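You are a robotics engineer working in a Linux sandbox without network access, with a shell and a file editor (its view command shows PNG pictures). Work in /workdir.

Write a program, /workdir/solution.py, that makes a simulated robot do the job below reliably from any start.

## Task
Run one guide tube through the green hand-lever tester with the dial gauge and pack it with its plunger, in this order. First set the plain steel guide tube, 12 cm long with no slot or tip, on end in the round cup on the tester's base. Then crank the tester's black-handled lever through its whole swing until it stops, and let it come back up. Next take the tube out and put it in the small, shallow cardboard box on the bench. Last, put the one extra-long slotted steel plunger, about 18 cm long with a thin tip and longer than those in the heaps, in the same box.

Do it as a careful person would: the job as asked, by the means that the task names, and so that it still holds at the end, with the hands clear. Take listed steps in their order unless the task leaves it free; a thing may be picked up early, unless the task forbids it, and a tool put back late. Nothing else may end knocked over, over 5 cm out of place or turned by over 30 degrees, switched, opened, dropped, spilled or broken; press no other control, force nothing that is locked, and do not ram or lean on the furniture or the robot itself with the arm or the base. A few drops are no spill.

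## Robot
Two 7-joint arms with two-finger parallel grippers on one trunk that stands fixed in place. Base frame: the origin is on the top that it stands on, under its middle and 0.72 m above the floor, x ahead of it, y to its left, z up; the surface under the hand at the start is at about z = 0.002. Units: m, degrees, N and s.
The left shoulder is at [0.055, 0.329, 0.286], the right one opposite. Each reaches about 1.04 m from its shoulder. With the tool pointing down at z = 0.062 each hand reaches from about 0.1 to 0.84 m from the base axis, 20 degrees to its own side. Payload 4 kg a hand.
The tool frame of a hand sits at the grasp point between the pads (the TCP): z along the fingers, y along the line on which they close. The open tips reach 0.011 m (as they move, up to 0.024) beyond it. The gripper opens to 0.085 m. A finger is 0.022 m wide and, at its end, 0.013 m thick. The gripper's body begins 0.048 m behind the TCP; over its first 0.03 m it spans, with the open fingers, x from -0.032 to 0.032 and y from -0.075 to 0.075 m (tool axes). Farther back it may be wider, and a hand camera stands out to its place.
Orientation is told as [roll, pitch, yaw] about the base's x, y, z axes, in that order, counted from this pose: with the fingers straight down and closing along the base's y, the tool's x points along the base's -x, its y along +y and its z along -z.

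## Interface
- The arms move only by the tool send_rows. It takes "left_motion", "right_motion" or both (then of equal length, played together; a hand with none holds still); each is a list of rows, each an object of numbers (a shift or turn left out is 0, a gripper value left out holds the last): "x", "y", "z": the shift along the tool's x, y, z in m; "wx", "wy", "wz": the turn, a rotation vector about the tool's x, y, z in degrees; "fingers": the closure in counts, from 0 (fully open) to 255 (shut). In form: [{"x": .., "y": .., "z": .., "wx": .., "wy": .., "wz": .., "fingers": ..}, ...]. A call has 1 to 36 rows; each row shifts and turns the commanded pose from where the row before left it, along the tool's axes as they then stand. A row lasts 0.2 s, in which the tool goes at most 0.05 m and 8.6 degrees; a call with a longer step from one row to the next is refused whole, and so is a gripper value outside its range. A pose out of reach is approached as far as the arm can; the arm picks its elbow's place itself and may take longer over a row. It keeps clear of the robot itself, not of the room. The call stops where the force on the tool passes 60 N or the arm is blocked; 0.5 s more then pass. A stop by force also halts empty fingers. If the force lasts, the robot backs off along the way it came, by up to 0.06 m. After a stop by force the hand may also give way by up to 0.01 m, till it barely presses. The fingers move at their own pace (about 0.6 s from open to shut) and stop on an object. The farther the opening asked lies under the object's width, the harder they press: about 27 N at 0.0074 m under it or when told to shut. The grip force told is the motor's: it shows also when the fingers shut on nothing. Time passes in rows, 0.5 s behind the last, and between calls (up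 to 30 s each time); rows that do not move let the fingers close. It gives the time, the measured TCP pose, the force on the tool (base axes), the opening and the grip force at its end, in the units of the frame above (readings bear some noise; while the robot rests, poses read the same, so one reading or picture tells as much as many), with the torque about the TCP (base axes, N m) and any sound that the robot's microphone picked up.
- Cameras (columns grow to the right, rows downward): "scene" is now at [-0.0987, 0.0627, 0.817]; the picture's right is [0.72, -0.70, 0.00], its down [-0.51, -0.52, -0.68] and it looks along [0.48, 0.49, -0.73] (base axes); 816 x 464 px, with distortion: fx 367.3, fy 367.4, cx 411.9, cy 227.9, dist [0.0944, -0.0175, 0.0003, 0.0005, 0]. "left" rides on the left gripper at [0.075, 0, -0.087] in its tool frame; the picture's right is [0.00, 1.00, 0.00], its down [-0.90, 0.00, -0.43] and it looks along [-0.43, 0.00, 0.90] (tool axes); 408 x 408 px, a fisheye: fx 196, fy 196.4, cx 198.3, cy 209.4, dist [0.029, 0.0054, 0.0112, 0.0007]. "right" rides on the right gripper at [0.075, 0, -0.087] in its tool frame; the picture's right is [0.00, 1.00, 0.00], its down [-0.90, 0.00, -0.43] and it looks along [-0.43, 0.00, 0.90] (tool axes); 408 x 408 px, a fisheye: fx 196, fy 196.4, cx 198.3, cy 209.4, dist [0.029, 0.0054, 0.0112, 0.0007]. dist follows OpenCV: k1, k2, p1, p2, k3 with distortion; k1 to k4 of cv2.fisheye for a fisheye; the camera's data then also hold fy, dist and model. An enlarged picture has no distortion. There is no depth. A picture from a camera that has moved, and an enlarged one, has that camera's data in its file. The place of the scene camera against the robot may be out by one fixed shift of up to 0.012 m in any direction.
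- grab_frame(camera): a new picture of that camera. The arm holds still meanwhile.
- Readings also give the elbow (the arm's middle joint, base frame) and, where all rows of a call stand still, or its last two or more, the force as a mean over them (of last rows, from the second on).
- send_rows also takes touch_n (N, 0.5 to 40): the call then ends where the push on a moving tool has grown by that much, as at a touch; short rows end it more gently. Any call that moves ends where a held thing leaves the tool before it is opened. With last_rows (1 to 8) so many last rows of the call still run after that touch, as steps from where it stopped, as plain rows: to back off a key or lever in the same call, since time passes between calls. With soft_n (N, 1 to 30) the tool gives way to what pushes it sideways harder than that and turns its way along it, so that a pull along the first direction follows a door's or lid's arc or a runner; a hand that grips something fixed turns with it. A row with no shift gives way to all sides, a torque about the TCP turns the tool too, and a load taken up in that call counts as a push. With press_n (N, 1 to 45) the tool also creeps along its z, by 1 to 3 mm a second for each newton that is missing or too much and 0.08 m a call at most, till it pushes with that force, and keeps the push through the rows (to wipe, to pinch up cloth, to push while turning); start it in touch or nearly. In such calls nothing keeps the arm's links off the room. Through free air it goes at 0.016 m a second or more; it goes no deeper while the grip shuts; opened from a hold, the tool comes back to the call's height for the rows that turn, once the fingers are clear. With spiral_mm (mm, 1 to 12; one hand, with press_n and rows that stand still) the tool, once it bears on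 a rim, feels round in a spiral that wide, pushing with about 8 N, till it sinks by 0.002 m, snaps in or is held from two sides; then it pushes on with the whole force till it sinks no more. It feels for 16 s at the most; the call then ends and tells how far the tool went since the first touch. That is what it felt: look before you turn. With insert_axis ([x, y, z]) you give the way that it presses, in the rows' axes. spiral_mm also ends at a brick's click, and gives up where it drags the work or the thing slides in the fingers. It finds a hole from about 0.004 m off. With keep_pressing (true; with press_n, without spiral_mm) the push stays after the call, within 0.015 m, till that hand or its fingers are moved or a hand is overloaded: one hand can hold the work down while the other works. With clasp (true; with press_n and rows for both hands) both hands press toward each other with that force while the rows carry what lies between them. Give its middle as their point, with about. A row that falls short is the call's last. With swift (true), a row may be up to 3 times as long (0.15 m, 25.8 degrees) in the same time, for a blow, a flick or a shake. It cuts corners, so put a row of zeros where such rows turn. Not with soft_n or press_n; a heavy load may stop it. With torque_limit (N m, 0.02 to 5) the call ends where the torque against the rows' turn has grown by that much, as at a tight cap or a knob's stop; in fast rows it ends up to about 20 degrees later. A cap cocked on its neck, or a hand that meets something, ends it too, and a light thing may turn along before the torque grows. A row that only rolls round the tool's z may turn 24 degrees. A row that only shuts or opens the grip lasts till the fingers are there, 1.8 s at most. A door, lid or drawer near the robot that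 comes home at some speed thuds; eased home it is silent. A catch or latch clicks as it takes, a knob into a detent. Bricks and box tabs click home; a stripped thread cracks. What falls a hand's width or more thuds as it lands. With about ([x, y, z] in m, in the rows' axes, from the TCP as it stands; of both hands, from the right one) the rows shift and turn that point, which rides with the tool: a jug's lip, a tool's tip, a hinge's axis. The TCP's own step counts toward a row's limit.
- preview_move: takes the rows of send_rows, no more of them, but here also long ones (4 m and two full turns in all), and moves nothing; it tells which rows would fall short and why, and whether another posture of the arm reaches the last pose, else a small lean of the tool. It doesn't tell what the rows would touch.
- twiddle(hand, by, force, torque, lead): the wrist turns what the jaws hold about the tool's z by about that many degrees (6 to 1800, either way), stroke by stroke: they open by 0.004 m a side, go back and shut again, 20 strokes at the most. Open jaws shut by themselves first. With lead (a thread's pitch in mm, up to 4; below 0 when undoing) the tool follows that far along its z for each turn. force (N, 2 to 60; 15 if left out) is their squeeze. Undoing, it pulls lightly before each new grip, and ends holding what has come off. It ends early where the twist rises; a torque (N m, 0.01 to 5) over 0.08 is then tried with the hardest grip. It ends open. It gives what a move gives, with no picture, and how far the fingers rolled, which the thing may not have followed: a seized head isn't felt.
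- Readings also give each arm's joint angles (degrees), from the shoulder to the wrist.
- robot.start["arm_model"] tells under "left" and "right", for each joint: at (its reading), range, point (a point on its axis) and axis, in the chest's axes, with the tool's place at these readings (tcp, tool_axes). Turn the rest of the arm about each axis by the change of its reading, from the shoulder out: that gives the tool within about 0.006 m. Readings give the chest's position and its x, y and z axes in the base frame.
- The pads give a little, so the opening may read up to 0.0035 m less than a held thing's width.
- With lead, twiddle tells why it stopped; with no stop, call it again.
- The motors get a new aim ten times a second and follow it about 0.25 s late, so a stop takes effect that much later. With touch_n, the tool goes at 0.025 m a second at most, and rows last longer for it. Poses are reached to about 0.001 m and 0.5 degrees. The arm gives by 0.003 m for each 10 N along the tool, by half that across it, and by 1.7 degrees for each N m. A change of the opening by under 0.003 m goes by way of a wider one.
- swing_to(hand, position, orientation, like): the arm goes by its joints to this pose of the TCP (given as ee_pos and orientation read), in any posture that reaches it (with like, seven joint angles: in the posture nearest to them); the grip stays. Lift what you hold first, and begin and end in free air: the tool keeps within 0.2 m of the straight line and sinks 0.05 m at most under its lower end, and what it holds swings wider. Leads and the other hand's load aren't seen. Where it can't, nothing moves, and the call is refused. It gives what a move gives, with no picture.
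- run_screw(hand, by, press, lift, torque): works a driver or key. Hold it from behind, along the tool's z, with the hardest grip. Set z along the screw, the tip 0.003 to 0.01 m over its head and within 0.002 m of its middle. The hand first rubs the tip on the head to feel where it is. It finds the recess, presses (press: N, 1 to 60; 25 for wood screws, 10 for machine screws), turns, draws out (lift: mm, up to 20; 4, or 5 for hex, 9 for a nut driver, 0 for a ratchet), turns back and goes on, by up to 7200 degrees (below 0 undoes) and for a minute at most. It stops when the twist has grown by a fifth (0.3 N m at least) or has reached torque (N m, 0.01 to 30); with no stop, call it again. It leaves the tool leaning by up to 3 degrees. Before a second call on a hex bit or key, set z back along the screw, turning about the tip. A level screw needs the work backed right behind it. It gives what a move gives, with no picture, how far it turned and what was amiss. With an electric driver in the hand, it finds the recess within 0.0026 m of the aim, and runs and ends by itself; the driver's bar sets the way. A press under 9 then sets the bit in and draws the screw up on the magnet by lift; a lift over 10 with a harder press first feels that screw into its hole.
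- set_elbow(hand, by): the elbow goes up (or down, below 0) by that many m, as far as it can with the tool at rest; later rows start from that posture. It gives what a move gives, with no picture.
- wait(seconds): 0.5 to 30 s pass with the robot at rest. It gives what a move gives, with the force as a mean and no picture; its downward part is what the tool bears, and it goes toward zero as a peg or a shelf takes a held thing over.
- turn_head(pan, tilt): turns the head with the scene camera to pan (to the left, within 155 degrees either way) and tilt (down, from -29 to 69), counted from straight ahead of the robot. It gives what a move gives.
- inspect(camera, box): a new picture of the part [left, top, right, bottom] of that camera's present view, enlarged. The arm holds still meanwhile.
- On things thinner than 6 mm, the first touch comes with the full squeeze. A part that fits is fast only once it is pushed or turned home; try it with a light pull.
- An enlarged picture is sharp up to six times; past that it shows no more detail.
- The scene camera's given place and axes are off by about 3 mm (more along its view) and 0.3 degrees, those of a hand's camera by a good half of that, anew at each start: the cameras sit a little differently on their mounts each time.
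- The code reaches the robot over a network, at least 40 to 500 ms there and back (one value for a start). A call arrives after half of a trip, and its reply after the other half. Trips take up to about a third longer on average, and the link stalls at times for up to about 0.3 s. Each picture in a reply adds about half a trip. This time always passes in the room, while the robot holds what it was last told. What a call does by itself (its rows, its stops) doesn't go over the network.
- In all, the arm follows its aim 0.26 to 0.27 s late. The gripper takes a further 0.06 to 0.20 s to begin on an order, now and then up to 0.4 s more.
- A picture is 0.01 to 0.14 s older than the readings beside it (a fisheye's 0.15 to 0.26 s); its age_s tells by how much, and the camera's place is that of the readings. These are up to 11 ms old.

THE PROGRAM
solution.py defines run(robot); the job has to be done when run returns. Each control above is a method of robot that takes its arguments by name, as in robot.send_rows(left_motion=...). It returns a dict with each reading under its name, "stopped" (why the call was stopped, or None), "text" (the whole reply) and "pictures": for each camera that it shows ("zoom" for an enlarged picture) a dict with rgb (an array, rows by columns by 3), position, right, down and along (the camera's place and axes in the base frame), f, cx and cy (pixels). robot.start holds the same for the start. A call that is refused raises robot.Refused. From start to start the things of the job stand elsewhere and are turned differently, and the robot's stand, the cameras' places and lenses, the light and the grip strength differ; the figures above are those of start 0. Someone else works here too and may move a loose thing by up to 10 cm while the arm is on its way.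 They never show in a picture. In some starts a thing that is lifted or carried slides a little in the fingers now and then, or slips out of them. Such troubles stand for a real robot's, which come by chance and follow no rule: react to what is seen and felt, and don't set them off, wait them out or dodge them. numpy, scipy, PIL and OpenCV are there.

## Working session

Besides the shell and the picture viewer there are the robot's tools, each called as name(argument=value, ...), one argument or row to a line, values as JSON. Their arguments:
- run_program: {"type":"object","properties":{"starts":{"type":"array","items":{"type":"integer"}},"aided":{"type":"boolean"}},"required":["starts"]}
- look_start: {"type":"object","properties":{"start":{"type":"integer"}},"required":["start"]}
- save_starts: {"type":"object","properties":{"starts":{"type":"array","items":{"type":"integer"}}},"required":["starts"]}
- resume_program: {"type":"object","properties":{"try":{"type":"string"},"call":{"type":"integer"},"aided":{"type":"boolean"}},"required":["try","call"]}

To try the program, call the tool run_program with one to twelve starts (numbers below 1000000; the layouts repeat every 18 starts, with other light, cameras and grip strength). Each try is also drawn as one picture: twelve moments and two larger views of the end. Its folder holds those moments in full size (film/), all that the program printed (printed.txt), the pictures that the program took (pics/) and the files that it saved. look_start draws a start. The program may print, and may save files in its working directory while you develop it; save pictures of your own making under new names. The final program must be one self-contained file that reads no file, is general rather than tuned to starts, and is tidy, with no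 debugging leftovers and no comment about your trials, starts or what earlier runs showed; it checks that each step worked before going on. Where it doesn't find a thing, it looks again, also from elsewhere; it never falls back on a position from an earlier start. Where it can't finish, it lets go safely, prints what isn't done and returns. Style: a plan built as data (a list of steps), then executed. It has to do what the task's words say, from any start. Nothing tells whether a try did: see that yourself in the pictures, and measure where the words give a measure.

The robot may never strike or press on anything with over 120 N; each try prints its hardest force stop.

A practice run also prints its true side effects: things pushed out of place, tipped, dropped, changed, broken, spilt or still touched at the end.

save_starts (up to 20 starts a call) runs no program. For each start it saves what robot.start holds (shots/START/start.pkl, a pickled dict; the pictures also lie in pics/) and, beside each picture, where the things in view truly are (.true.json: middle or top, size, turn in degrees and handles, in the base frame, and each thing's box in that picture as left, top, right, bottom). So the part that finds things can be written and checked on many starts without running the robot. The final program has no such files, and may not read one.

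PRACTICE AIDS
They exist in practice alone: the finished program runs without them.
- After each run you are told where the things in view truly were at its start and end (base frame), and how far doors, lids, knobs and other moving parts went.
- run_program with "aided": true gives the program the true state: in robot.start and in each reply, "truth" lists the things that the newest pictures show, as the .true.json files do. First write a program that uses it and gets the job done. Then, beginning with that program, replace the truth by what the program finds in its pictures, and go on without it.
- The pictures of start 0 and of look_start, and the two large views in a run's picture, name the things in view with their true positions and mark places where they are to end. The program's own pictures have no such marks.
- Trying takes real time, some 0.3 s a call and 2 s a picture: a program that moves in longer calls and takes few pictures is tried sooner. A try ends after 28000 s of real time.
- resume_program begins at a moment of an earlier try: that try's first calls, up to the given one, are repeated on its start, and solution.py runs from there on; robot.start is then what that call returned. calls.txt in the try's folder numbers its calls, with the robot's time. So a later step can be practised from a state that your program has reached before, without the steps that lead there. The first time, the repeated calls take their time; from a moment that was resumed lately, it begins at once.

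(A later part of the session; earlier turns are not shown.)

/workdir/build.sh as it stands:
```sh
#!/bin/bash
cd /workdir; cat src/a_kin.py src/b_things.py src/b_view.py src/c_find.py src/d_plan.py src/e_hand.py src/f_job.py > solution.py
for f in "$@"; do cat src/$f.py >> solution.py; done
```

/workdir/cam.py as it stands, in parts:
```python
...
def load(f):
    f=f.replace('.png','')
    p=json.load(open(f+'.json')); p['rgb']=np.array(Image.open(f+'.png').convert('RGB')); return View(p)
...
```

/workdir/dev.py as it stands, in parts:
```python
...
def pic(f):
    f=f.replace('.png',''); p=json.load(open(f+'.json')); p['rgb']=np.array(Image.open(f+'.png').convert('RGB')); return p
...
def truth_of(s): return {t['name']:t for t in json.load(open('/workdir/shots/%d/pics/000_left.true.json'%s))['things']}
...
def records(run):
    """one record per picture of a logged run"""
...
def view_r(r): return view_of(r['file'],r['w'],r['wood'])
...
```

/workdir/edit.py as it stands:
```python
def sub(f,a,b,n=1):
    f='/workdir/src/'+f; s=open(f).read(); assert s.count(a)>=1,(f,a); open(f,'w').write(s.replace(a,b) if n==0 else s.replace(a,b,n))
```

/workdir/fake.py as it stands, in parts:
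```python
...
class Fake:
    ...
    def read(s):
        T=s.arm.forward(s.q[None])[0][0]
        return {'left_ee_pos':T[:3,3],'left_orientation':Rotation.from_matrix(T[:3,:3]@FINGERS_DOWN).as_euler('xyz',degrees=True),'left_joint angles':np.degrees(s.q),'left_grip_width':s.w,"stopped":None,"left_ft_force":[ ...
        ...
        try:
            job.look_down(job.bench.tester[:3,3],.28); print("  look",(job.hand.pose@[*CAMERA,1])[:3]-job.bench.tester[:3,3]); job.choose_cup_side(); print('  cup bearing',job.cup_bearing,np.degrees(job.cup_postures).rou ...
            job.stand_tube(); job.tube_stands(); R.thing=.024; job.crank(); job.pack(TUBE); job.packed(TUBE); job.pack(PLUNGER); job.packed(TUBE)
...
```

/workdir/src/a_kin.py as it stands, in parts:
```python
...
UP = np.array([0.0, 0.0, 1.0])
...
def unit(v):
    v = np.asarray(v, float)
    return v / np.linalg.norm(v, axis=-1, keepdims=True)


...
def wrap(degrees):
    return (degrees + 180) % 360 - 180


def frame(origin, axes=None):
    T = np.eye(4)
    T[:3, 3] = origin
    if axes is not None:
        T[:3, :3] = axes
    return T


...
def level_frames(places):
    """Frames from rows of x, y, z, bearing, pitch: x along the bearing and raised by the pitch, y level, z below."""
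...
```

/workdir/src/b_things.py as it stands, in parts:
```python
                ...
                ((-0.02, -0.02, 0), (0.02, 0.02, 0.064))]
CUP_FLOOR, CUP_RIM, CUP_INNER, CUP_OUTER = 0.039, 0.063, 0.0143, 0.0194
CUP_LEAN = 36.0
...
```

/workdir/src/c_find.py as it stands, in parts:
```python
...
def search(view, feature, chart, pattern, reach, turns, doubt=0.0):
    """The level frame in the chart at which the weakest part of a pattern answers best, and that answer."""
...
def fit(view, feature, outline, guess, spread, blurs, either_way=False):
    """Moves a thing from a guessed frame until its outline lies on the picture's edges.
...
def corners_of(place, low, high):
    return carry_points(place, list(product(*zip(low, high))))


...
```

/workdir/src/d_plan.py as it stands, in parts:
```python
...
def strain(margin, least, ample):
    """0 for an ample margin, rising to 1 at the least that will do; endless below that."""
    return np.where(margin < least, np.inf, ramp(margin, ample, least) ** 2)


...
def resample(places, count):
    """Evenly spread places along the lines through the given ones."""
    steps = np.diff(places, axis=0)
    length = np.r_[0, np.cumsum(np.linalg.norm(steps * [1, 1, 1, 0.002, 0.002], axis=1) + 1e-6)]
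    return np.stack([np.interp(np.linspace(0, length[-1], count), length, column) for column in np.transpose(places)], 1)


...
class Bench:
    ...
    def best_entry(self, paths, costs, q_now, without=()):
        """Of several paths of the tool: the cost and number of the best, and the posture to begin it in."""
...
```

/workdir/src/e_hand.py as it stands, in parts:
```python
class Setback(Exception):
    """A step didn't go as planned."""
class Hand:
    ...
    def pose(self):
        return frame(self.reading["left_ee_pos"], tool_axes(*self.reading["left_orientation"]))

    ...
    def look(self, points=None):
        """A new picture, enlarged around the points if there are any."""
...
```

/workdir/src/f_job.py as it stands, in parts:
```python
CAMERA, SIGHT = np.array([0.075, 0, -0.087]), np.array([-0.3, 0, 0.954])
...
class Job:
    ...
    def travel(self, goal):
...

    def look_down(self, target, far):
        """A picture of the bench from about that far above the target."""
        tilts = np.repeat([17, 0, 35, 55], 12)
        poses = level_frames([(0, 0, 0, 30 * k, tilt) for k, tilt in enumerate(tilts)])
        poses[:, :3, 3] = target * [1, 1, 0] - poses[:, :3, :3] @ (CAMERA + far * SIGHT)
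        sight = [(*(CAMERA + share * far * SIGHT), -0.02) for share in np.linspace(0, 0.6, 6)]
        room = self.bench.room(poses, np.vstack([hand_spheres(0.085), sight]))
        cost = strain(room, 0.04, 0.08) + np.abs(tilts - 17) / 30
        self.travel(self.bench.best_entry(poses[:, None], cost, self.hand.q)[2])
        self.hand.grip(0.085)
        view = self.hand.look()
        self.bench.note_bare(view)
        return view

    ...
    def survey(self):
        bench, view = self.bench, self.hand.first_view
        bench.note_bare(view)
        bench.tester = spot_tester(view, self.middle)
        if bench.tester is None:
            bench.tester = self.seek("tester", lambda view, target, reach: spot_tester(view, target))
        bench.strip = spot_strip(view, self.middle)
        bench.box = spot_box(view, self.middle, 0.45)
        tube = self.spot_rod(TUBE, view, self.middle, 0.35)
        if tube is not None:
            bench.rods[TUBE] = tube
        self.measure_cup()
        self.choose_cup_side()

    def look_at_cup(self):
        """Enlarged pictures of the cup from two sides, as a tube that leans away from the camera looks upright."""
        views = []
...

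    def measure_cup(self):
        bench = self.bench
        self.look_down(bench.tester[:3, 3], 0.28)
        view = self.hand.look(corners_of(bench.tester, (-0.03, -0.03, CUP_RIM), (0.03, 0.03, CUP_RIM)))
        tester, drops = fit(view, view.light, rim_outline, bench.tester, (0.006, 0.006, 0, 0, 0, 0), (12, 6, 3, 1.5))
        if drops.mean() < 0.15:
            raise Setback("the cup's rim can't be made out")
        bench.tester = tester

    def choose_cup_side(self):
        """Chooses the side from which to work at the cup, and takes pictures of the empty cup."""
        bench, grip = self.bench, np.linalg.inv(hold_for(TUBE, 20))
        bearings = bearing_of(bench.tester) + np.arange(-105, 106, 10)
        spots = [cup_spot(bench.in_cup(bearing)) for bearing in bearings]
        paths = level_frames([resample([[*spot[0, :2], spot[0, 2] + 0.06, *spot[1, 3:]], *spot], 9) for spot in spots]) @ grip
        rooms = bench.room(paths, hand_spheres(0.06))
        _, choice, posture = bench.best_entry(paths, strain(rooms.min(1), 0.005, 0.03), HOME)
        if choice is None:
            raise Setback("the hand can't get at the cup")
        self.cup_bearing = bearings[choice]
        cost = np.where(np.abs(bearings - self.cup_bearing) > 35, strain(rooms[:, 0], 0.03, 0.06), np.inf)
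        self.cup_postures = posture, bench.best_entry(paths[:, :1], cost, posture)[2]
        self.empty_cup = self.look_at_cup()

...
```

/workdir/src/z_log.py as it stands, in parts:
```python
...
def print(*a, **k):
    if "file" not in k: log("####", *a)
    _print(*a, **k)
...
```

```bash
cd /workdir; python3 - <<'EOF'
from edit import sub
sub('f_job.py','self.cup_postures = posture, bench.best_entry(paths[:, :1], cost, posture)[2]','self.cup_postures = bench.best_entry(paths[:, :1], cost, posture)[2], posture')
EOF
./build.sh; (python3 fake.py q 0 1 2 6 7 8 9 10 11 > /tmp/f1.txt 2>&1 &) ; python3 fake.py q 3 4 5 12 13 14 15 16 17 > /tmp/f2.txt 2>&1; sleep 15; cat /tmp/f1.txt /tmp/f2.txt | grep -E "start|SETBACK|robot time|cup bearing|Error|Trace" | sed 's/\.0//g; s/\], \[.*//; s/margin \([0-9]*\) .*/margin \1/' | paste - - - | cut -c1-160; python3 fake.py v 1 | head -40 | cut -c1-150
```

```text
start 0	  cup bearing -65 [[23, 72, 65, 68, -1, 109, 65	  robot time 233 cpu 10 margin 8
start 1	  cup bearing -65 [[3, 72, 48, 47, 12, 115, 62	  robot time 249 cpu 13 margin 2
start 2	  cup bearing -45 [[18, 35, 0, 134, 64, 75, 10	  robot time 266 cpu 19 margin 12
start 6	  cup bearing -45 [[27, 36, 0, 131, 55, 77, 12	  robot time 235 cpu 15 margin 21
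start 7	  cup bearing -65 [[24, 37, -25, 139, 62, 86, -2	  robot time 235 cpu 10 margin 16
start 8	  cup bearing -45 [[27, 36, 0, 131, 55, 77, 12	  robot time 264 cpu 23 margin 18
start 9	  cup bearing -65 [[24, 37, -25, 139, 62, 86, -2	  robot time 230 cpu 13 margin 17
start 10	  cup bearing -65 [[24, 37, -25, 139, 62, 86, -2	  robot time 221 cpu 11 margin 16
start 11	  cup bearing -45 [[27, 36, 0, 131, 55, 77, 12	  robot time 234 cpu 13 margin 21
start 3	  cup bearing -45 [[27, 36, 0, 131, 55, 77, 12	  robot time 236 cpu 19 margin 21
start 4	  cup bearing -65 [[24, 37, -25, 139, 62, 86, -2	  robot time 232 cpu 12 margin 17
start 5	  cup bearing -65 [[-7, 54, -61, 144, 65, 112, -17	  robot time 246 cpu 15 margin 2
start 12	  cup bearing -45 [[27, 36, 0, 131, 55, 77, 12	  robot time 233 cpu 15 margin 21
start 13	  cup bearing -65 [[-7, 54, -61, 144, 65, 112, -17	  robot time 245 cpu 13 margin 2
start 14	  cup bearing -45 [[18, 35, 0, 134, 64, 75, 10	  robot time 240 cpu 16 margin 12
start 15	  cup bearing -65 [[-7, 54, -61, 144, 65, 112, -17	  robot time 250 cpu 17 margin 2
start 16	  cup bearing -45 [[27, 36, 0, 131, 55, 77, 12	  robot time 246 cpu 22 margin 21
start 17	  cup bearing -45 [[27, 36, 0, 131, 55, 77, 12	  robot time 235 cpu 15 margin 21
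start 1
   swing [-37.  21. -48.  88.  18.  94.  61.] [0.395 0.379 0.319] [ 13.  -9. 105.]
   swing [-10.   8.  13.  86.   3.  86. -15.] [0.402 0.487 0.376] [  -4.    2. -142.]
   swing [   8.   72.   48.   57.   -2.   97. -123.] [0.483 0.564 0.111] [  0.  55. -30.]
  look [ 0.1478 -0.0853  0.222 ]
   swing [  3.  72.  48.  47.  12. 115.  62.] [0.46  0.588 0.216] [ -0. -70. 155.]
   swing [ 20.  46.  21. 102.  45.  80.  37.] [0.407 0.535 0.216] [  0. -70. 115.]
  cup bearing -65.0 [[3.0, 72.0, 48.0, 47.0, 12.0, 115.0, 62.0], [20.0, 46.0, 21.0, 102.0, 45.0, 80.0, 37.0]] [0.407 0.535 0.216]
   swing [  3.  72.  48.  47.  12. 115.  62.] [0.46  0.588 0.216] [ -0. -70. 155.]
   swing [ 20.  46.  21. 102.  45.  80.  37.] [0.407 0.535 0.216] [  0. -70. 115.]
   swing [ -2.  22.  10. 116.  12.  66.  67.] [0.293 0.443 0.167] [ 19. -20. 115.]
   swing [-24.  -2.   0. 130. -22.  52.  98.] [0.319 0.348 0.215] [  0.  17. 120.]
  grip guide tube ('tilt 20 back 0', [0.341, 0.31, 0.007, 180.0, 0.0], [-29.0, 42.0, -48.0, 112.0, 28.0, 62.0, 146.0]) 0.4s
   swing [-29.  42. -48. 112.  28.  62. 146.] [0.357 0.31  0.098] [ 0. 20. -0.]
   rows 15 [-26.  47. -43. 114.  32.  55. 143.] [0.357 0.31  0.048] [-0. 20. -0.] margin 29
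   rows 11 [-25.  50. -42. 114.  34.  53. 142.] [0.357 0.31  0.028] [ 0. 20. -0.] margin 32
   rows 10 [-29.  42. -48. 112.  28.  62. 146.] [0.357 0.31  0.098] [ 0. 20. -0.] margin 29
   rows 31 [ -0.  38.  -1. 106.  47.  71.  34.] [0.404 0.541 0.162] [  0. -50. 115.] margin 29
   rows 11 [  2.  50.   8. 110.  60.  74.  22.] [0.369 0.616 0.156] [ -0. -70. 115.] margin 43
   rows 11 [  2.  54.   8. 109.  60.  72.  19.] [0.369 0.616 0.126] [  0. -70. 115.] margin 44
   rows 21 [  2.  57.   8. 109.  60.  70.  17.] [0.369 0.616 0.106] [  0. -70. 115.] margin 45
   rows 16 [ -0.  38.  -1. 106.  47.  71.  34.] [0.404 0.541 0.162] [  0. -50. 115.] margin 44
   swing [  3.  72.  48.  47.  12. 115.  62.] [0.46  0.588 0.216] [ -0. -70. 155.]
   swing [ 20.  46.  21. 102.  45.  80.  37.] [0.407 0.535 0.216] [  0. -70. 115.]
   swing [-23.   8. -10.  95.  12.  67.   8.] [0.455 0.48  0.328] [ -11.    8. -180.]
   swing [-62.   1.  -8.  85.   6.  36.  -1.] [0.39  0.809 0.57 ] [  -9.   58. -133.]
   swing [-100.   -7.   -6.   74.    1.    6.  -11.] [0.028 0.866 0.914] [151.  71.  64.]
   swing [-90. -44. -28. 121.  -4.  28. -22.] [0.273 0.598 0.536] [ 17.  71. -89.]
   rows 23 [-101.  -32.  -38.  122.   -2.   13.  -23.] [0.298 0.68  0.507] [ 17.  71. -89.] margin 68
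   rows 25 [-152.  -56.  -99.   84.   14.   54.   -4.] [0.485 0.68  0.385] [ -70.   12. -160.] margin 23
   rows 9 [-153.  -56. -100.   83.   14.   55.   -3.] [0.486 0.68  0.381] [ -70.   11. -160.] margin 22
   rows 9 [-153.  -57. -100.   83.   14.   55.   -3.] [0.488 0.68  0.376] [ -71.   10. -160.] margin 22
   rows 9 [-153.  -58. -101.   83.   14.   56.   -2.] [0.489 0.68  0.372] [ -71.    8. -161.] margin 22
   rows 9 [-154.  -59. -101.   82.   15.   56.   -1.] [0.49  0.68  0.367] [ -72.    7. -161.] margin 21
   rows 9 [-154.  -59. -102.   82.   15.   56.   -1.] [0.491 0.68  0.363] [ -72.    5. -161.] margin 21
   rows 9 [-154.  -60. -102.   82.   15.   57.   -0.] [0.492 0.68  0.358] [ -73.    4. -161.] margin 21
   rows 9 [-154.  -61. -103.   82.   15.   57.    0.] [0.492 0.68  0.353] [ -73.    3. -161.] margin 21
   rows 9 [-155.  -61. -103.   82.   16.   57.    1.] [0.493 0.68  0.349] [ -74.    1. -161.] margin 20
   rows 26 [-106.  -32.  -44.  119.    1.   17.  -25.] [0.314 0.68  0.508] [   2.   70. -103.] margin 21
   rows 9 [-101.  -31.  -39.  122.   -0.   13.  -25.] [0.3   0.68  0.507] [ 15.  71. -91.] margin 69
```

```bash
cd /workdir; python3 - <<'EOF'
from edit import sub
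sub('f_job.py','resample([[*spot[0, :2], spot[0, 2] + 0.06, *spot[1, 3:]], *spot], 9)','resample([spot[0] + [0, 0, 0.06, 0, 0], *spot], 9)')
EOF
./build.sh; (python3 fake.py q 0 1 2 6 7 8 9 10 11 > /tmp/f1.txt 2>&1 &) ; python3 fake.py q 3 4 5 12 13 14 15 16 17 > /tmp/f2.txt 2>&1; sleep 15; cat /tmp/f1.txt /tmp/f2.txt | grep -E "start|SETBACK|robot time|cup bearing|Error|Trace" | sed 's/\.0//g; s/\], \[.*//; s/margin \([0-9]*\) .*/margin \1/' | paste - - - | cut -c1-160; python3 -c "
from dev import *
print(pickle.load(open('shots/0/start.pkl','rb'))['arm_model']['left']['range'])"
```

```text
start 0	  cup bearing -35 [[20, 24, 0, 119, 40, 76, 31	  robot time 235 cpu 14 margin 20
start 1	  cup bearing -45 [[6, 21, 0, 124, 57, 64, 39	  robot time 243 cpu 13 margin 20
start 2	  cup bearing -35 [[4, 22, 0, 123, 51, 68, 37	  robot time 265 cpu 19 margin 12
start 6	  cup bearing -35 [[12, 23, 0, 121, 46, 72, 34	  robot time 236 cpu 15 margin 21
start 7	  cup bearing -45 [[22, 23, 0, 120, 46, 72, 34	  robot time 238 cpu 16 margin 16
start 8	  cup bearing -35 [[12, 23, 0, 121, 46, 72, 34	  robot time 268 cpu 25 margin 21
start 9	  cup bearing -45 [[22, 23, 0, 120, 46, 72, 34	  robot time 229 cpu 16 margin 23
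start 10	  cup bearing -45 [[22, 23, 0, 120, 46, 72, 34	  robot time 223 cpu 15 margin 16
start 11	  cup bearing -35 [[12, 23, 0, 121, 46, 72, 34	  robot time 234 cpu 12 margin 21
start 3	  cup bearing -35 [[12, 23, 0, 121, 46, 72, 34	  robot time 235 cpu 19 margin 21
start 4	  cup bearing -45 [[22, 23, 0, 120, 46, 72, 34	  robot time 234 cpu 19 margin 23
start 5	  cup bearing -45 [[14, 22, 0, 122, 51, 68, 36	  robot time 233 cpu 15 margin 18
start 12	  cup bearing -35 [[12, 23, 0, 121, 46, 72, 34	  robot time 235 cpu 15 margin 21
start 13	  cup bearing -45 [[14, 22, 0, 122, 51, 68, 36	  robot time 235 cpu 14 margin 18
start 14	  cup bearing -35 [[4, 22, 0, 123, 51, 68, 37	  robot time 231 cpu 15 margin 9
start 15	  cup bearing -45 [[14, 22, 0, 122, 51, 68, 37	  robot time 231 cpu 19 margin 25
start 16	  cup bearing -35 [[12, 23, 0, 121, 46, 72, 34	  robot time 245 cpu 22 margin 21
start 17	  cup bearing -35 [[12, 22, 0, 121, 46, 72, 34	  robot time 238 cpu 14 margin 21
[[-175.0, 175.0], [-126.0, 126.0], [-175.0, 175.0], [2.0, 145.0], [-175.0, 175.0], [-117.0, 117.0], [-175.0, 175.0]]
```

```bash
cd /workdir; cat > t18.py <<'EOF'
from dev import *
E=[]
for run in sorted(glob.glob('runs/01[2-9]_start*')):
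    if not os.path.exists(run+'/log.txt'): continue
    n=int(run.split('start')[1]); cup=np.array(truth_of(n%18)["tester's cup"]['top'])*[1,1,0]
    R=[r for r in records(run) if r['kind']=='inspect']
    m=re.search(r'fit \(\[([\d.]+) ([\d.]+)',R[0]['after'][0]); e=np.array([float(m[1]),float(m[2]),0])-cup
    eye=np.array(pic(R[0]['file'])['position'])-cup; a=unit(eye*[1,1,0]); s=np.cross(UP,a)
    E.append((n,e@a*1e3,e@s*1e3,np.degrees(np.arctan2(a[1],a[0])),np.hypot(*eye[:2]),eye[2]))
E=np.array(E); print(len(E),'mean',E[:,1:3].mean(0),'std',E[:,1:3].std(0)); d=np.hypot(E[:,1],E[:,2]); print(np.sort(d).round(1)); print(E[np.argsort(-d)[:6]].round(2)); print(np.unique(E[:,3:].round(2),axis=0))
EOF
python3 t18.py
```

```text
60 mean [1.2004 0.0626] std [1.9059 0.9311]
[0.2 0.2 0.2 0.5 0.6 0.7 0.8 0.9 0.9 0.9 0.9 1.  1.  1.1 1.1 1.1 1.2 1.3 1.3 1.3 1.3 1.4 1.6 1.6 1.6 1.8 1.8 1.9 1.9 2.  2.2 2.2 2.3 2.3 2.3 2.4 2.4 2.5 2.5 2.5 2.6 2.6 2.6 2.7 2.7 2.8 2.8 3.  3.1
 3.2 3.3 3.4 3.5 3.8 3.9 3.9 4.  4.  4.4 6.6]
[[ 39.     6.61  -0.27 119.3    0.17   0.22]
 [102.     4.27  -1.04 120.83   0.17   0.22]
 [ 37.     3.98  -0.7  -30.02   0.17   0.22]
 [210.     3.77  -1.27 120.12   0.17   0.22]
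 [205.     3.93  -0.18 119.85   0.17   0.22]
 [  2.     3.82  -0.75 -30.75   0.17   0.22]]
[[-31.67   0.16   0.22]
 [-31.44   0.17   0.22]
 [-31.28   0.17   0.22]
 [-31.12   0.17   0.22]
 [-31.06   0.16   0.22]
 [-30.95   0.17   0.22]
 [-30.84   0.17   0.22]
 [-30.75   0.17   0.22]
 [-30.74   0.17   0.22]
 [-30.72   0.17   0.22]
 [-30.68   0.17   0.22]
 [-30.66   0.17   0.22]
 [-30.65   0.17   0.22]
 [-30.61   0.17   0.22]
 [-30.58   0.17   0.22]
 [-30.56   0.17   0.22]
 [-30.52   0.17   0.22]
 [-30.44   0.17   0.22]
 [-30.43   0.17   0.22]
 [-30.4    0.17   0.22]
 [-30.35   0.17   0.22]
 [-30.34   0.17   0.22]
 [-30.33   0.17   0.22]
 [-30.27   0.17   0.22]
 [-30.21   0.17   0.22]
 [-30.16   0.17   0.22]
 [-30.11   0.17   0.22]
 [-30.04   0.16   0.22]
 [-30.02   0.17   0.22]
 [-29.98   0.17   0.22]
 [-29.96   0.17   0.22]
 [-29.93   0.17   0.22]
 [-29.92   0.17   0.22]
 [-29.84   0.17   0.22]
 [-29.81   0.17   0.22]
 [-29.74   0.17   0.22]
 [-29.63   0.17   0.22]
 [119.3    0.17   0.22]
 [119.72   0.17   0.22]
 [119.85   0.17   0.22]
 [119.96   0.17   0.22]
 [119.99   0.17   0.22]
 [120.12   0.17   0.22]
 [120.28   0.17   0.22]
 [120.37   0.17   0.22]
 [120.47   0.17   0.22]
 [120.48   0.17   0.22]
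 [120.49   0.17   0.22]
 [120.74   0.17   0.22]
 [120.83   0.17   0.22]
 [120.99   0.17   0.22]
 [121.02   0.17   0.22]
 [121.08   0.17   0.22]
 [121.15   0.17   0.22]
 [121.19   0.17   0.22]
 [121.2    0.17   0.22]
 [121.42   0.17   0.22]
 [121.48   0.17   0.22]
 [121.78   0.17   0.22]]
```

```bash
cd /workdir; cat > t18.py <<'EOF'
from dev import *
E=[]
for run in sorted(glob.glob('runs/%s_start*'%sys.argv[1])):
    if not os.path.exists(run+'/log.txt'): continue
    n=int(run.split('start')[1]); cup=np.array(truth_of(n%18)["tester's cup"]['top'])*[1,1,0]
    R=[r for r in records(run) if r['kind']=='inspect']
    m=re.search(r'fit \(\[([\d.]+) ([\d.]+)',R[0]['after'][0]); first=np.array([float(m[1]),float(m[2]),0]); row=[n]
    for k,r in enumerate(R[:int(sys.argv[2])]):
        v=view_r(r); e=first-cup; q=1
        if k: T,d=fit(v,v.light,rim_outline,frame(first),(0.004,0.004,0,0,0,0),(6,3,1.5)); e=T[:3,3]-cup; q=d.mean()
        eye=v.eye-cup; a=unit(eye*[1,1,0]); s=np.cross(UP,a); row+=[e@a*1e3,e@s*1e3,np.degrees(np.arctan2(a[1],a[0])),q]
    E.append(row)
E=np.array(E); print(E.round(1)); print(E.mean(0),E.std(0)); print(np.corrcoef(E[:,[1,2,5,6]].T).round(2))
EOF
python3 t18.py '01[56]' 2
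```

```text
[[ 23.    1.2  -1.5 121.1   1.    1.    1.8 -45.4   0.4]
 [ 25.   -1.9   0.5 -31.1   1.    3.6  -0.5 -45.2   0.5]
 [ 26.    2.3   0.9 -30.3   1.   -0.7  -0.3 -34.6   0.5]
 [ 27.    2.6  -0.7 121.    1.    0.1   1.4 -44.6   0.4]
 [ 28.    2.4  -1.  120.5   1.    0.9   1.  -44.5   0.5]
 [ 29.    0.2   0.5 -30.5   1.    2.6  -0.  -34.4   0.4]
 [ 30.    3.4   0.3 -30.    1.   -0.7  -0.2 -34.7   0.5]
 [ 31.    0.2   0.  -30.8   1.    2.2   0.2 -45.4   0.4]
 [ 32.    1.9  -1.1 -30.3   1.   -1.1   1.  -34.9   0.4]
 [ 33.    3.2  -0.7 119.7   1.   -1.6   1.2 -45.1   0.4]
 [ 34.    0.1   1.  -29.7   1.    2.5   0.3 -34.6   0.4]
 [ 35.    0.9  -1.3 120.3   1.    1.9   1.  -34.5   0.4]
 [200.    0.2   1.3 -29.8   1.    0.9  -0.3 -34.1   0.5]
 [201.    0.   -0.2 -30.3   1.    2.4   0.3 -34.7   0.4]
 [202.   -2.6  -0.1 -31.7   1.    6.   -0.5 -45.1   0.5]
 [203.    0.8  -0.6 121.4   1.    2.1   1.3 -44.7   0.4]
 [204.    0.8   1.2 -30.4   1.   -1.   -1.3 -34.7   0.5]
 [205.    3.9  -0.2 119.9   1.   -1.8   0.2 -45.1   0.5]
 [206.   -2.3   0.1 -30.7   1.    5.6   0.1 -35.    0.4]
 [207.   -1.2   0.2 -30.7   1.    3.    0.6 -45.3   0.5]
 [208.    2.3   1.5 120.5   1.    0.8  -1.2 -45.    0.5]
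 [209.    0.5  -0.8 -30.6   1.    2.2   1.1 -34.9   0.5]
 [210.    3.8  -1.3 120.1   1.   -1.5   1.6 -34.    0.4]
 [211.    0.8   1.7 -29.9   1.    1.   -1.1 -44.6   0.5]]
[117.4583   0.9759  -0.0066  26.1465   1.       1.2677   0.3191 -39.795    0.455 ] [88.1121  1.7937  0.9208 73.0828  0.      2.0795  0.8785  5.2031  0.0487]
[[ 1.   -0.23 -0.91  0.29]
 [-0.23  1.    0.1  -0.89]
 [-0.91  0.1   1.   -0.15]
 [ 0.29 -0.89 -0.15  1.  ]]
```

```bash
cd /workdir; cat > /tmp/e1.py <<'EOF'
import sys,re; sys.path.insert(0,'/workdir')
from edit import sub
def between(f,a,b,new):
    f='/workdir/src/'+f; s=open(f).read(); i=s.index(a); j=s.index(b,i); open(f,'w').write(s[:i]+new+s[j:])
between('f_job.py','    def look_down(','        poses[:, :3, 3] = target','''    def look_down(self, target, far, side=None):
        """A picture of the bench from about that far above the target; side is a bearing from it for the camera."""
        bearings, tilts = np.array(list(product(range(0, 360, 30), (17, 0, 35, 55)))).T
        poses = level_frames([(0, 0, 0, *angles) for angles in zip(bearings, tilts)])
''')
sub('f_job.py','''        cost = strain(room, 0.04, 0.08) + np.abs(tilts - 17) / 30
''','''        cost = strain(room, 0.04, 0.08) + np.abs(tilts - 17) / 30
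        if side is not None:
            cost += np.abs(wrap(bearings + 180 - side)) / 20
''')
sub('f_job.py','''        self.measure_cup()
        self.choose_cup_side()
''','''        self.choose_cup_side()
        self.measure_cup()
        self.empty_cup = self.look_at_cup()
''')
sub('f_job.py','''posture)[2], posture
        self.empty_cup = self.look_at_cup()
''','''posture)[2], posture
''')
sub('f_job.py','''"""Chooses the side from which to work at the cup, and takes pictures of the empty cup."""''','''"""Chooses the side from which to work at the cup, and two postures from which to look at it."""''')
between('f_job.py','    def measure_cup(','    def choose_cup_side(','''    def spot_cup(self):
        """The tester's frame, as the cup's rim gives it."""
        tester = self.bench.tester
        view = self.hand.look(corners_of(tester, (-0.03, -0.03, CUP_RIM), (0.03, 0.03, CUP_RIM)))
        tester, drops = fit(view, view.light, rim_outline, tester, (0.006, 0.006, 0, 0, 0, 0), (12, 6, 3, 1.5))
        if drops.mean() < 0.15:
            raise Setback("the cup's rim can't be made out")
        return tester

    def measure_cup(self):
        """Looks at the cup with the camera either way up, so that the error in the camera's mounting cancels."""
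        self.look_down(self.bench.tester[:3, 3], 0.28, self.cup_bearing)
        upright = self.spot_cup()
        self.travel(self.cup_postures[-1])
        self.bench.tester = (upright + self.spot_cup()) / 2

''')
sub('b_things.py','0.039, 0.063, 0.0143','0.039, 0.062, 0.0143')
s=open('/workdir/fake.py').read()
s=s.replace('''job.look_down(job.bench.tester[:3,3],.28); print("  look",(job.hand.pose@[*CAMERA,1])[:3]-job.bench.tester[:3,3]); job.choose_cup_side();''','''job.choose_cup_side(); job.look_down(job.bench.tester[:3,3],.28,job.cup_bearing); print("  look",(job.hand.pose@[*CAMERA,1])[:3]-job.bench.tester[:3,3],np.degrees(job.hand.q).round()); job.travel(job.cup_postures[-1]); job.look_at_cup();''')
open('/workdir/fake.py','w').write(s)
EOF
python3 /tmp/e1.py; ./build.sh; (python3 fake.py q 0 1 2 6 7 8 9 10 11 > /tmp/f1.txt 2>&1 &) ; python3 fake.py q 3 4 5 12 13 14 15 16 17 > /tmp/f2.txt 2>&1; sleep 15; cat /tmp/f1.txt /tmp/f2.txt | grep -E "start|SETBACK|robot time|look|Error|Trace" | sed 's/\.0\([ ,]\)/\1/g; s/\], \[.*//; s/margin \([0-9]*\) .*/margin \1/; s/  */ /g' | paste - - - | cut -c1-160;  python3 fake.py v 4 | head -14 | cut -c1-150
```

```text
start 0	 look [ 0.1478 -0.0853 0.222 ] [ 8. 60. 17. 74. 15. 94. -148.]	 robot time 238 cpu 14 margin 20
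start 1	 look [ 0.1478 -0.0853 0.222 ] [ 8. 72. 48. 57. -2. 97. -123.]	 robot time 246 cpu 13 margin 20
start 2	 look [ 0.1478 -0.0853 0.222 ] [ -10. 60. 0. 71. 32. 95. -151.]	 robot time 268 cpu 18 margin 12
start 6	 look [ 0.1478 -0.0853 0.222 ] [ 3. 60. 17. 73. 18. 92. -145.]	 robot time 239 cpu 14 margin 21
start 7	 look [ 0.1478 -0.0853 0.222 ] [ 13. 68. 33. 60. 5. 101. -137.]	 robot time 241 cpu 15 margin 16
start 8	 look [ 0.1478 -0.0853 0.222 ] [ 3. 60. 17. 73. 18. 92. -145.]	 robot time 271 cpu 25 margin 21
start 9	 look [ 0.1478 -0.0853 0.222 ] [ 13. 68. 33. 60. 5. 101. -137.]	 robot time 240 cpu 15 margin 16
start 10	 look [ 0.1478 -0.0853 0.222 ] [ 13. 68. 33. 60. 5. 101. -137.]	 robot time 226 cpu 15 margin 16
start 11	 look [ 0.1478 -0.0853 0.222 ] [ 3. 60. 17. 73. 18. 92. -145.]	 robot time 237 cpu 12 margin 21
start 3	 look [ 0.1478 -0.0853 0.222 ] [ 18. 68. 50. 74. -3. 90. -125.]	 robot time 244 cpu 16 margin 21
start 4	 look [ 0.1478 -0.0853 0.222 ] [ 13. 68. 33. 60. 5. 101. -137.]	 robot time 240 cpu 16 margin 16
start 5	 look [ 0.1478 -0.0853 0.222 ] [ 8. 68. 33. 59. 7. 99. -134.]	 robot time 236 cpu 14 margin 18
start 12	 look [ 0.1478 -0.0853 0.222 ] [ 3. 60. 17. 73. 18. 92. -145.]	 robot time 237 cpu 15 margin 21
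start 13	 look [ 0.1478 -0.0853 0.222 ] [ 8. 68. 33. 59. 7. 99. -134.]	 robot time 238 cpu 13 margin 18
start 14	 look [ 0.1478 -0.0853 0.222 ] [ -10. 60. 0. 71. 32. 95. -151.]	 robot time 234 cpu 14 margin 9
start 15	 look [ 0.1478 -0.0853 0.222 ] [ 13. 72. 48. 59. -4. 99. -126.]	 robot time 245 cpu 15 margin 18
start 16	 look [ 0.1478 -0.0853 0.222 ] [ 18. 68. 50. 74. -3. 90. -125.]	 robot time 247 cpu 16 margin 21
start 17	 look [ 0.1478 -0.0853 0.222 ] [ 3. 60. 17. 73. 18. 92. -145.]	 robot time 241 cpu 15 margin 21
start 4
   swing [  13.   68.   33.   60.    5.  101. -137.] [0.483 0.464 0.111] [ -0.  55. -30.]
  look [ 0.1478 -0.0853  0.222 ] [  13.   68.   33.   60.    5.  101. -137.]
   swing [16. 43. 21. 83. 21. 92. 43.] [0.434 0.461 0.222] [  0. -50. 135.]
   swing [ 22.  23.   0. 120.  46.  72.  34.] [0.369 0.431 0.222] [ -0. -50.  95.]
   swing [16. 43. 21. 83. 21. 92. 43.] [0.434 0.461 0.222] [  0. -50. 135.]
  cup bearing -45.0 [[22.0, 23.0, 0.0, 120.0, 46.0, 72.0, 34.0], [16.0, 43.0, 21.0, 83.0, 21.0, 92.0, 43.0]] [0.434 0.461 0.222]
   swing [ 22.  23.   0. 120.  46.  72.  34.] [0.369 0.431 0.222] [ -0. -50.  95.]
   swing [16. 43. 21. 83. 21. 92. 43.] [0.434 0.461 0.222] [  0. -50. 135.]
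   swing [  1.  -5.   0. 133. -21.  45.  73.] [0.319 0.248 0.215] [  0.  17. 120.]
  grip guide tube ('tilt 20 back 0', [0.341, 0.21, 0.007, 180.0, 0.0], [-1.0, 36.0, -26.0, 109.0, 9.0, 57.0, 152.0]) 0.4s
   swing [ -1.  36. -26. 109.   9.  57. 152.] [0.357 0.21  0.098] [-0. 20. -0.]
   rows 15 [  0.  42. -23. 111.  11.  49. 150.] [0.357 0.21  0.048] [-0. 20. -0.] margin 23
   rows 11 [  1.  44. -22. 111.  12.  46. 150.] [0.357 0.21  0.028] [-0. 20. -0.] margin 25
```

```bash
cd /workdir; ./build.sh z_log z_tilt; python3 -c "import ast;ast.parse(open('solution.py').read())"
```

```text
(no output)
```

run_program(
  starts=[39,27,26,41,47],
  aided=true,
)

```text
start 39: the program ran to its end; ended at 472 s after 167 calls; force stops 0; side effects: none; picture: runs/018_start39/film.png
truly, at the start (base frame, m): guide tube middle [0.291, 0.26, 0.007], turned 90.0 degrees; tester's cup top [0.31, 0.585, 0.039], turned 90.0 degrees; tester lever middle [0.253, 0.627, 0.445], turned to -0.0 degrees (shut 0.0, open 80.0); pack box top [0.611, 0.28, 0.004], turned -17.0 degrees; long plunger middle [0.18, 0.293, 0.01], turned -90.0 degrees; tester ram middle [0.31, 0.585, 0.334], slid to -0.0 (shut 0.0, open 0.06); slotted plunger middle [0.341, -0.283, 0.029], turned -85.0 degrees; small striker middle [0.404, -0.325, 0.025], turned -49.0 degrees; slotted plunger middle [0.343, -0.376, 0.019], turned 73.0 degrees; small striker middle [0.469, -0.422, 0.042], turned -109.0 degrees; slotted plunger middle [0.289, -0.245, 0.023], turned 93.0 degrees; slotted plunger middle [0.338, -0.272, 0.014], turned -3.0 degrees; small striker middle [0.406, -0.341, 0.008], turned -119.0 degrees; thin tube middle [0.351, -0.331, 0.008], turned 72.0 degrees; slotted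 plunger middle [0.331, -0.423, 0.011], turned -55.0 degrees; slotted plunger middle [0.333, -0.291, 0.011], turned -98.0 degrees
truly, at the end (base frame, m): guide tube middle [0.58, 0.293, 0.011], turned -72.0 degrees; tester's cup top [0.31, 0.585, 0.039], turned 90.0 degrees; tester lever middle [0.253, 0.627, 0.445], turned to -0.0 degrees (shut 0.0, open 80.0); pack box top [0.61, 0.276, 0.004], turned -15.0 degrees; long plunger middle [0.608, 0.274, 0.014], turned 57.0 degrees; small packing box middle [0.61, 0.276, 0.025], turned -15.0 degrees; punch plunger middle [0.554, 0.153, 0.014], slid to -0.0 (shut 0.0, open 0.018); spring punch middle [0.628, 0.151, 0.014], turned 89.0 degrees; punch plunger middle [0.569, 0.121, 0.014], slid to -0.0 (shut 0.0, open 0.018); spring punch middle [0.643, 0.123, 0.014], turned 91.0 degrees; punch plunger middle [0.559, 0.09, 0.014], slid to -0.0 (shut 0.0, open 0.018); spring punch middle [0.632, 0.094, 0.014], turned 93.0 degrees; spring punch middle [0.522, 0.013, 0.014], turned 92.0 degrees; clear bag middle [0.618, 0.011, 0.011]; slotted plunger middle [0.41, 0.047, 0.026], turned 80.0 degrees; slotted plunger middle [0.405, 0.058, 0.011], turned 73.0 degrees
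truly, parts that move: tester lever turns from 0 (shut) to 80 (open) degrees: -0 at the start, -0 to 80 on the way, -0 at the end; tester ram slides from 0 (shut) to 60 (open) mm: -0 at the start, -0 to 58 on the way, 0 at the end; tester platen slides from 0 (shut) to 6 (open) mm: -0 at the start, -0 to 0.2 on the way, -0 at the end; punch plunger slides from 0 (shut) to 18 (open) mm: -0 at the start, -0 to -0 on the way, -0 at the end
Done: find the tester and its cup
Done: set the guide tube on end in the cup
Done: crank the lever to its stop and let it come back up
Done: put the guide tube in the box
Done: put the long plunger in the box
Done: see that the guide tube is still in the box

start 27: the program ran to its end; ended at 429 s after 169 calls; force stops 0; side effects: none; picture: runs/018_start27/film.png
truly, at the start (base frame, m): guide tube middle [0.341, 0.21, 0.007], turned 90.0 degrees; tester's cup top [0.36, 0.535, 0.039], turned 90.0 degrees; tester lever middle [0.303, 0.577, 0.445], turned to -0.0 degrees (shut 0.0, open 80.0); pack box top [0.683, 0.238, 0.004], turned -73.0 degrees; long plunger middle [0.23, 0.243, 0.01], turned -90.0 degrees; tester ram middle [0.36, 0.535, 0.334], slid to -0.0 (shut 0.0, open 0.06); slotted plunger middle [0.391, -0.333, 0.029], turned -85.0 degrees; slotted plunger middle [0.339, -0.295, 0.023], turned 93.0 degrees; slotted plunger middle [0.291, -0.266, 0.024], turned 178.0 degrees; slotted plunger middle [0.443, -0.258, 0.022], turned 70.0 degrees; slotted plunger middle [0.388, -0.322, 0.014], turned -3.0 degrees; slotted plunger middle [0.383, -0.341, 0.011], turned -98.0 degrees; slotted plunger middle [0.357, -0.308, 0.011], turned 93.0 degrees; slotted plunger middle [0.393, -0.426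, 0.019], turned 73.0 degrees; slotted plunger middle [0.405, -0.264, 0.017], turned 59.0 degrees; slotted plunger middle [0.342, -0.25, 0.027], turned 75.0 degrees
truly, at the end (base frame, m): guide tube middle [0.684, 0.272, 0.011], turned -131.0 degrees; tester's cup top [0.36, 0.535, 0.039], turned 90.0 degrees; tester lever middle [0.303, 0.577, 0.445], turned to -0.0 degrees (shut 0.0, open 80.0); pack box top [0.682, 0.238, 0.004], turned -73.0 degrees; long plunger middle [0.683, 0.235, 0.014], turned -136.0 degrees; small packing box middle [0.682, 0.238, 0.025], turned -73.0 degrees; spring punch middle [0.678, 0.101, 0.014], turned 89.0 degrees; punch plunger middle [0.604, 0.103, 0.014], slid to -0.0 (shut 0.0, open 0.018); punch plunger middle [0.619, 0.071, 0.014], slid to -0.0 (shut 0.0, open 0.018); spring punch middle [0.693, 0.073, 0.014], turned 91.0 degrees; spring punch middle [0.682, 0.044, 0.014], turned 93.0 degrees; punch plunger middle [0.609, 0.04, 0.014], slid to -0.0 (shut 0.0, open 0.018); oily rag middle [0.64, 0.518, 0.001]; slotted plunger middle [0.391, -0.333, 0.029], turned -85.0 degrees; clear bag middle [0.668, -0.039, 0.011]; spring punch middle [0.572, -0.037, 0.014], turned 92.0 degrees
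truly, parts that move: tester lever turns from 0 (shut) to 80 (open) degrees: -0 at the start, -0 to 80 on the way, -0 at the end; tester ram slides from 0 (shut) to 60 (open) mm: -0 at the start, -0 to 58 on the way, 0 at the end; tester platen slides from 0 (shut) to 6 (open) mm: -0 at the start, -0 to 0.3 on the way, -0 at the end; punch plunger slides from 0 (shut) to 18 (open) mm: -0 at the start, -0 to -0 on the way, -0 at the end
Done: find the tester and its cup
Done: set the guide tube on end in the cup
Done: crank the lever to its stop and let it come back up
Done: put the guide tube in the box
Done: put the long plunger in the box
Done: see that the guide tube is still in the box

start 26: the program ran to its end; ended at 474 s after 170 calls; force stops 0; side effects: none; picture: runs/018_start26/film.png
truly, at the start (base frame, m): guide tube middle [0.291, 0.26, 0.007], turned 90.0 degrees; tester's cup top [0.31, 0.585, 0.039], turned 90.0 degrees; tester lever middle [0.253, 0.627, 0.445], turned to -0.0 degrees (shut 0.0, open 80.0); pack box top [0.57, 0.429, 0.004], turned 11.0 degrees; long plunger middle [0.18, 0.293, 0.01], turned -90.0 degrees; tester ram middle [0.31, 0.585, 0.334], slid to -0.0 (shut 0.0, open 0.06); slotted plunger middle [0.341, -0.283, 0.029], turned -85.0 degrees; small striker middle [0.404, -0.325, 0.025], turned -49.0 degrees; slotted plunger middle [0.343, -0.376, 0.019], turned 73.0 degrees; small striker middle [0.469, -0.422, 0.042], turned -109.0 degrees; slotted plunger middle [0.289, -0.245, 0.023], turned 93.0 degrees; slotted plunger middle [0.338, -0.272, 0.014], turned -3.0 degrees; small striker middle [0.406, -0.341, 0.008], turned -119.0 degrees; thin tube middle [0.351, -0.331, 0.008],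 turned 72.0 degrees; slotted plunger middle [0.331, -0.423, 0.011], turned -55.0 degrees; slotted plunger middle [0.333, -0.291, 0.011], turned -98.0 degrees
truly, at the end (base frame, m): guide tube middle [0.537, 0.432, 0.011], turned -46.0 degrees; tester's cup top [0.31, 0.585, 0.039], turned 90.0 degrees; tester lever middle [0.253, 0.627, 0.445], turned to -0.0 degrees (shut 0.0, open 80.0); pack box top [0.57, 0.428, 0.004], turned 11.0 degrees; long plunger middle [0.57, 0.429, 0.014], turned -51.0 degrees; small packing box middle [0.57, 0.428, 0.025], turned 11.0 degrees; oily rag middle [0.59, 0.568, 0.001]; punch plunger middle [0.554, 0.153, 0.014], slid to -0.0 (shut 0.0, open 0.018); tester platen middle [0.31, 0.585, 0.041], slid to -0.0 (shut 0.0, open 0.006); spring punch middle [0.628, 0.151, 0.014], turned 89.0 degrees; punch plunger middle [0.569, 0.121, 0.014], slid to -0.0 (shut 0.0, open 0.018); spring punch middle [0.643, 0.123, 0.014], turned 91.0 degrees; slotted plunger middle [0.341, -0.283, 0.029], turned -85.0 degrees; small striker middle [0.404, -0.325, 0.025], turned -49.0 degrees; punch plunger middle [0.559, 0.09, 0.014], slid to -0.0 (shut 0.0, open 0.018); slotted plunger middle [0.343, -0.376, 0.019], turned 73.0 degrees
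truly, parts that move: tester lever turns from 0 (shut) to 80 (open) degrees: -0 at the start, -0 to 80 on the way, -0 at the end; tester ram slides from 0 (shut) to 60 (open) mm: -0 at the start, -0 to -0 on the way, -0 at the end; tester platen slides from 0 (shut) to 6 (open) mm: -0 at the start, -0 to 0.2 on the way, -0 at the end; punch plunger slides from 0 (shut) to 18 (open) mm: -0 at the start, -0 to -0 on the way, -0 at the end
Done: find the tester and its cup
Done: set the guide tube on end in the cup
Done: crank the lever to its stop and let it come back up
Done: put the guide tube in the box
Done: put the long plunger in the box
Done: see that the guide tube is still in the box

start 41: the program ran to its end; ended at 306 s after 123 calls; force stops 0; side effects: none; picture: runs/018_start41/film.png
truly, at the start (base frame, m): guide tube middle [0.341, 0.26, 0.007], turned 90.0 degrees; tester's cup top [0.36, 0.585, 0.039], turned 90.0 degrees; pack box top [0.654, 0.314, 0.004], turned -9.0 degrees; long plunger middle [0.23, 0.293, 0.01], turned -90.0 degrees; tester ram middle [0.36, 0.585, 0.334], slid to -0.0 (shut 0.0, open 0.06); slotted plunger middle [0.391, -0.283, 0.029], turned -85.0 degrees; slotted plunger middle [0.393, -0.376, 0.019], turned 73.0 degrees; slotted plunger middle [0.339, -0.245, 0.023], turned 93.0 degrees; small striker middle [0.454, -0.325, 0.025], turned -49.0 degrees; slotted plunger middle [0.383, -0.291, 0.011], turned -98.0 degrees; slotted plunger middle [0.346, -0.324, 0.011], turned -19.0 degrees; thin tube middle [0.401, -0.331, 0.008], turned 72.0 degrees; slotted plunger middle [0.388, -0.272, 0.014], turned -3.0 degrees; slotted plunger middle [0.298, -0.353, 0.011], turned 135.0 degrees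; slotted plunger middle [0.381, -0.423, 0.011], turned -55.0 degrees; small striker middle [0.456, -0.341, 0.008], turned -119.0 degrees
truly, at the end (base frame, m): guide tube middle [0.625, 0.328, 0.011], turned -67.0 degrees; tester's cup top [0.36, 0.585, 0.039], turned 90.0 degrees; tester lever middle [0.303, 0.627, 0.445], turned to -0.0 degrees (shut 0.0, open 80.0); pack box top [0.654, 0.314, 0.004], turned -9.0 degrees; long plunger middle [0.654, 0.313, 0.014], turned 51.0 degrees; small packing box middle [0.654, 0.314, 0.025], turned -9.0 degrees; punch plunger middle [0.604, 0.153, 0.014], slid to -0.0 (shut 0.0, open 0.018); spring punch middle [0.678, 0.151, 0.014], turned 89.0 degrees; punch plunger middle [0.619, 0.121, 0.014], slid to -0.0 (shut 0.0, open 0.018); spring punch middle [0.693, 0.123, 0.014], turned 91.0 degrees; punch plunger middle [0.609, 0.09, 0.014], slid to -0.0 (shut 0.0, open 0.018); spring punch middle [0.682, 0.094, 0.014], turned 93.0 degrees; spring punch middle [0.572, 0.013, 0.014], turned 92.0 degrees; oily rag middle [0.64, 0.568, 0.001]; clear bag middle [0.668, 0.011, 0.011]; slotted plunger middle [0.46, 0.047, 0.026], turned 80.0 degrees
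truly, parts that move: tester ram slides from 0 (shut) to 60 (open) mm: -0 at the start, -0 to 58 on the way, 0 at the end; tester platen slides from 0 (shut) to 6 (open) mm: -0 at the start, -0 to 0.2 on the way, -0 at the end; punch plunger slides from 0 (shut) to 18 (open) mm: -0 at the start, -0 to -0 on the way, -0 at the end; tester lever turns from 0 (shut) to 80 (open) degrees: -0 at the start, -0 to 80 on the way, -0 at the end
Done: find the tester and its cup
Done: set the guide tube on end in the cup
Done: crank the lever to its stop and let it come back up
Done: put the guide tube in the box
Done: put the long plunger in the box
Done: see that the guide tube is still in the box

start 47: the program ran to its end; ended at 480 s after 171 calls; force stops 0; side effects: none; picture: runs/018_start47/film.png
truly, at the start (base frame, m): guide tube middle [0.291, 0.26, 0.007], turned 90.0 degrees; tester's cup top [0.31, 0.585, 0.039], turned 90.0 degrees; tester lever middle [0.253, 0.627, 0.445], turned to -0.0 degrees (shut 0.0, open 80.0); pack box top [0.629, 0.365, 0.004], turned -6.0 degrees; long plunger middle [0.18, 0.293, 0.01], turned -90.0 degrees; tester ram middle [0.31, 0.585, 0.334], slid to -0.0 (shut 0.0, open 0.06); slotted plunger middle [0.341, -0.283, 0.029], turned -85.0 degrees; small striker middle [0.404, -0.325, 0.025], turned -49.0 degrees; slotted plunger middle [0.343, -0.376, 0.019], turned 73.0 degrees; small striker middle [0.469, -0.422, 0.042], turned -109.0 degrees; slotted plunger middle [0.289, -0.245, 0.023], turned 93.0 degrees; slotted plunger middle [0.338, -0.272, 0.014], turned -3.0 degrees; small striker middle [0.406, -0.341, 0.008], turned -119.0 degrees; thin tube middle [0.351, -0.331, 0.008],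 turned 72.0 degrees; slotted plunger middle [0.331, -0.423, 0.011], turned -55.0 degrees; slotted plunger middle [0.333, -0.291, 0.011], turned -98.0 degrees
truly, at the end (base frame, m): guide tube middle [0.601, 0.38, 0.011], turned -63.0 degrees; tester's cup top [0.31, 0.585, 0.039], turned 90.0 degrees; tester lever middle [0.253, 0.627, 0.445], turned to -0.0 degrees (shut 0.0, open 80.0); pack box top [0.629, 0.365, 0.004], turned -6.0 degrees; long plunger middle [0.629, 0.366, 0.015], turned -68.0 degrees; small packing box middle [0.629, 0.365, 0.025], turned -6.0 degrees; oily rag middle [0.59, 0.568, 0.001]; punch plunger middle [0.554, 0.153, 0.014], slid to -0.0 (shut 0.0, open 0.018); spring punch middle [0.628, 0.151, 0.014], turned 89.0 degrees; punch plunger middle [0.569, 0.121, 0.014], slid to -0.0 (shut 0.0, open 0.018); spring punch middle [0.643, 0.123, 0.014], turned 91.0 degrees; spring punch middle [0.632, 0.094, 0.014], turned 93.0 degrees; punch plunger middle [0.559, 0.09, 0.014], slid to -0.0 (shut 0.0, open 0.018); slotted plunger middle [0.341, -0.283, 0.029], turned -85.0 degrees; small striker middle [0.404, -0.325, 0.025], turned -49.0 degrees; slotted plunger middle [0.343, -0.376, 0.019], turned 73.0 degrees
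truly, parts that move: tester lever turns from 0 (shut) to 80 (open) degrees: -0 at the start, -0 to 80 on the way, -0 at the end; tester ram slides from 0 (shut) to 60 (open) mm: -0 at the start, -0 to -0 on the way, -0 at the end; tester platen slides from 0 (shut) to 6 (open) mm: -0 at the start, -0 to 0.3 on the way, -0 at the end; punch plunger slides from 0 (shut) to 18 (open) mm: -0 at the start, -0 to -0 on the way, -0 at the end
Done: find the tester and its cup
set the guide tube on end in the cup: the tube doesn't go into the cup
Done: set the guide tube on end in the cup
Done: crank the lever to its stop and let it come back up
Done: put the guide tube in the box
Done: put the long plunger in the box
Done: see that the guide tube is still in the box
```

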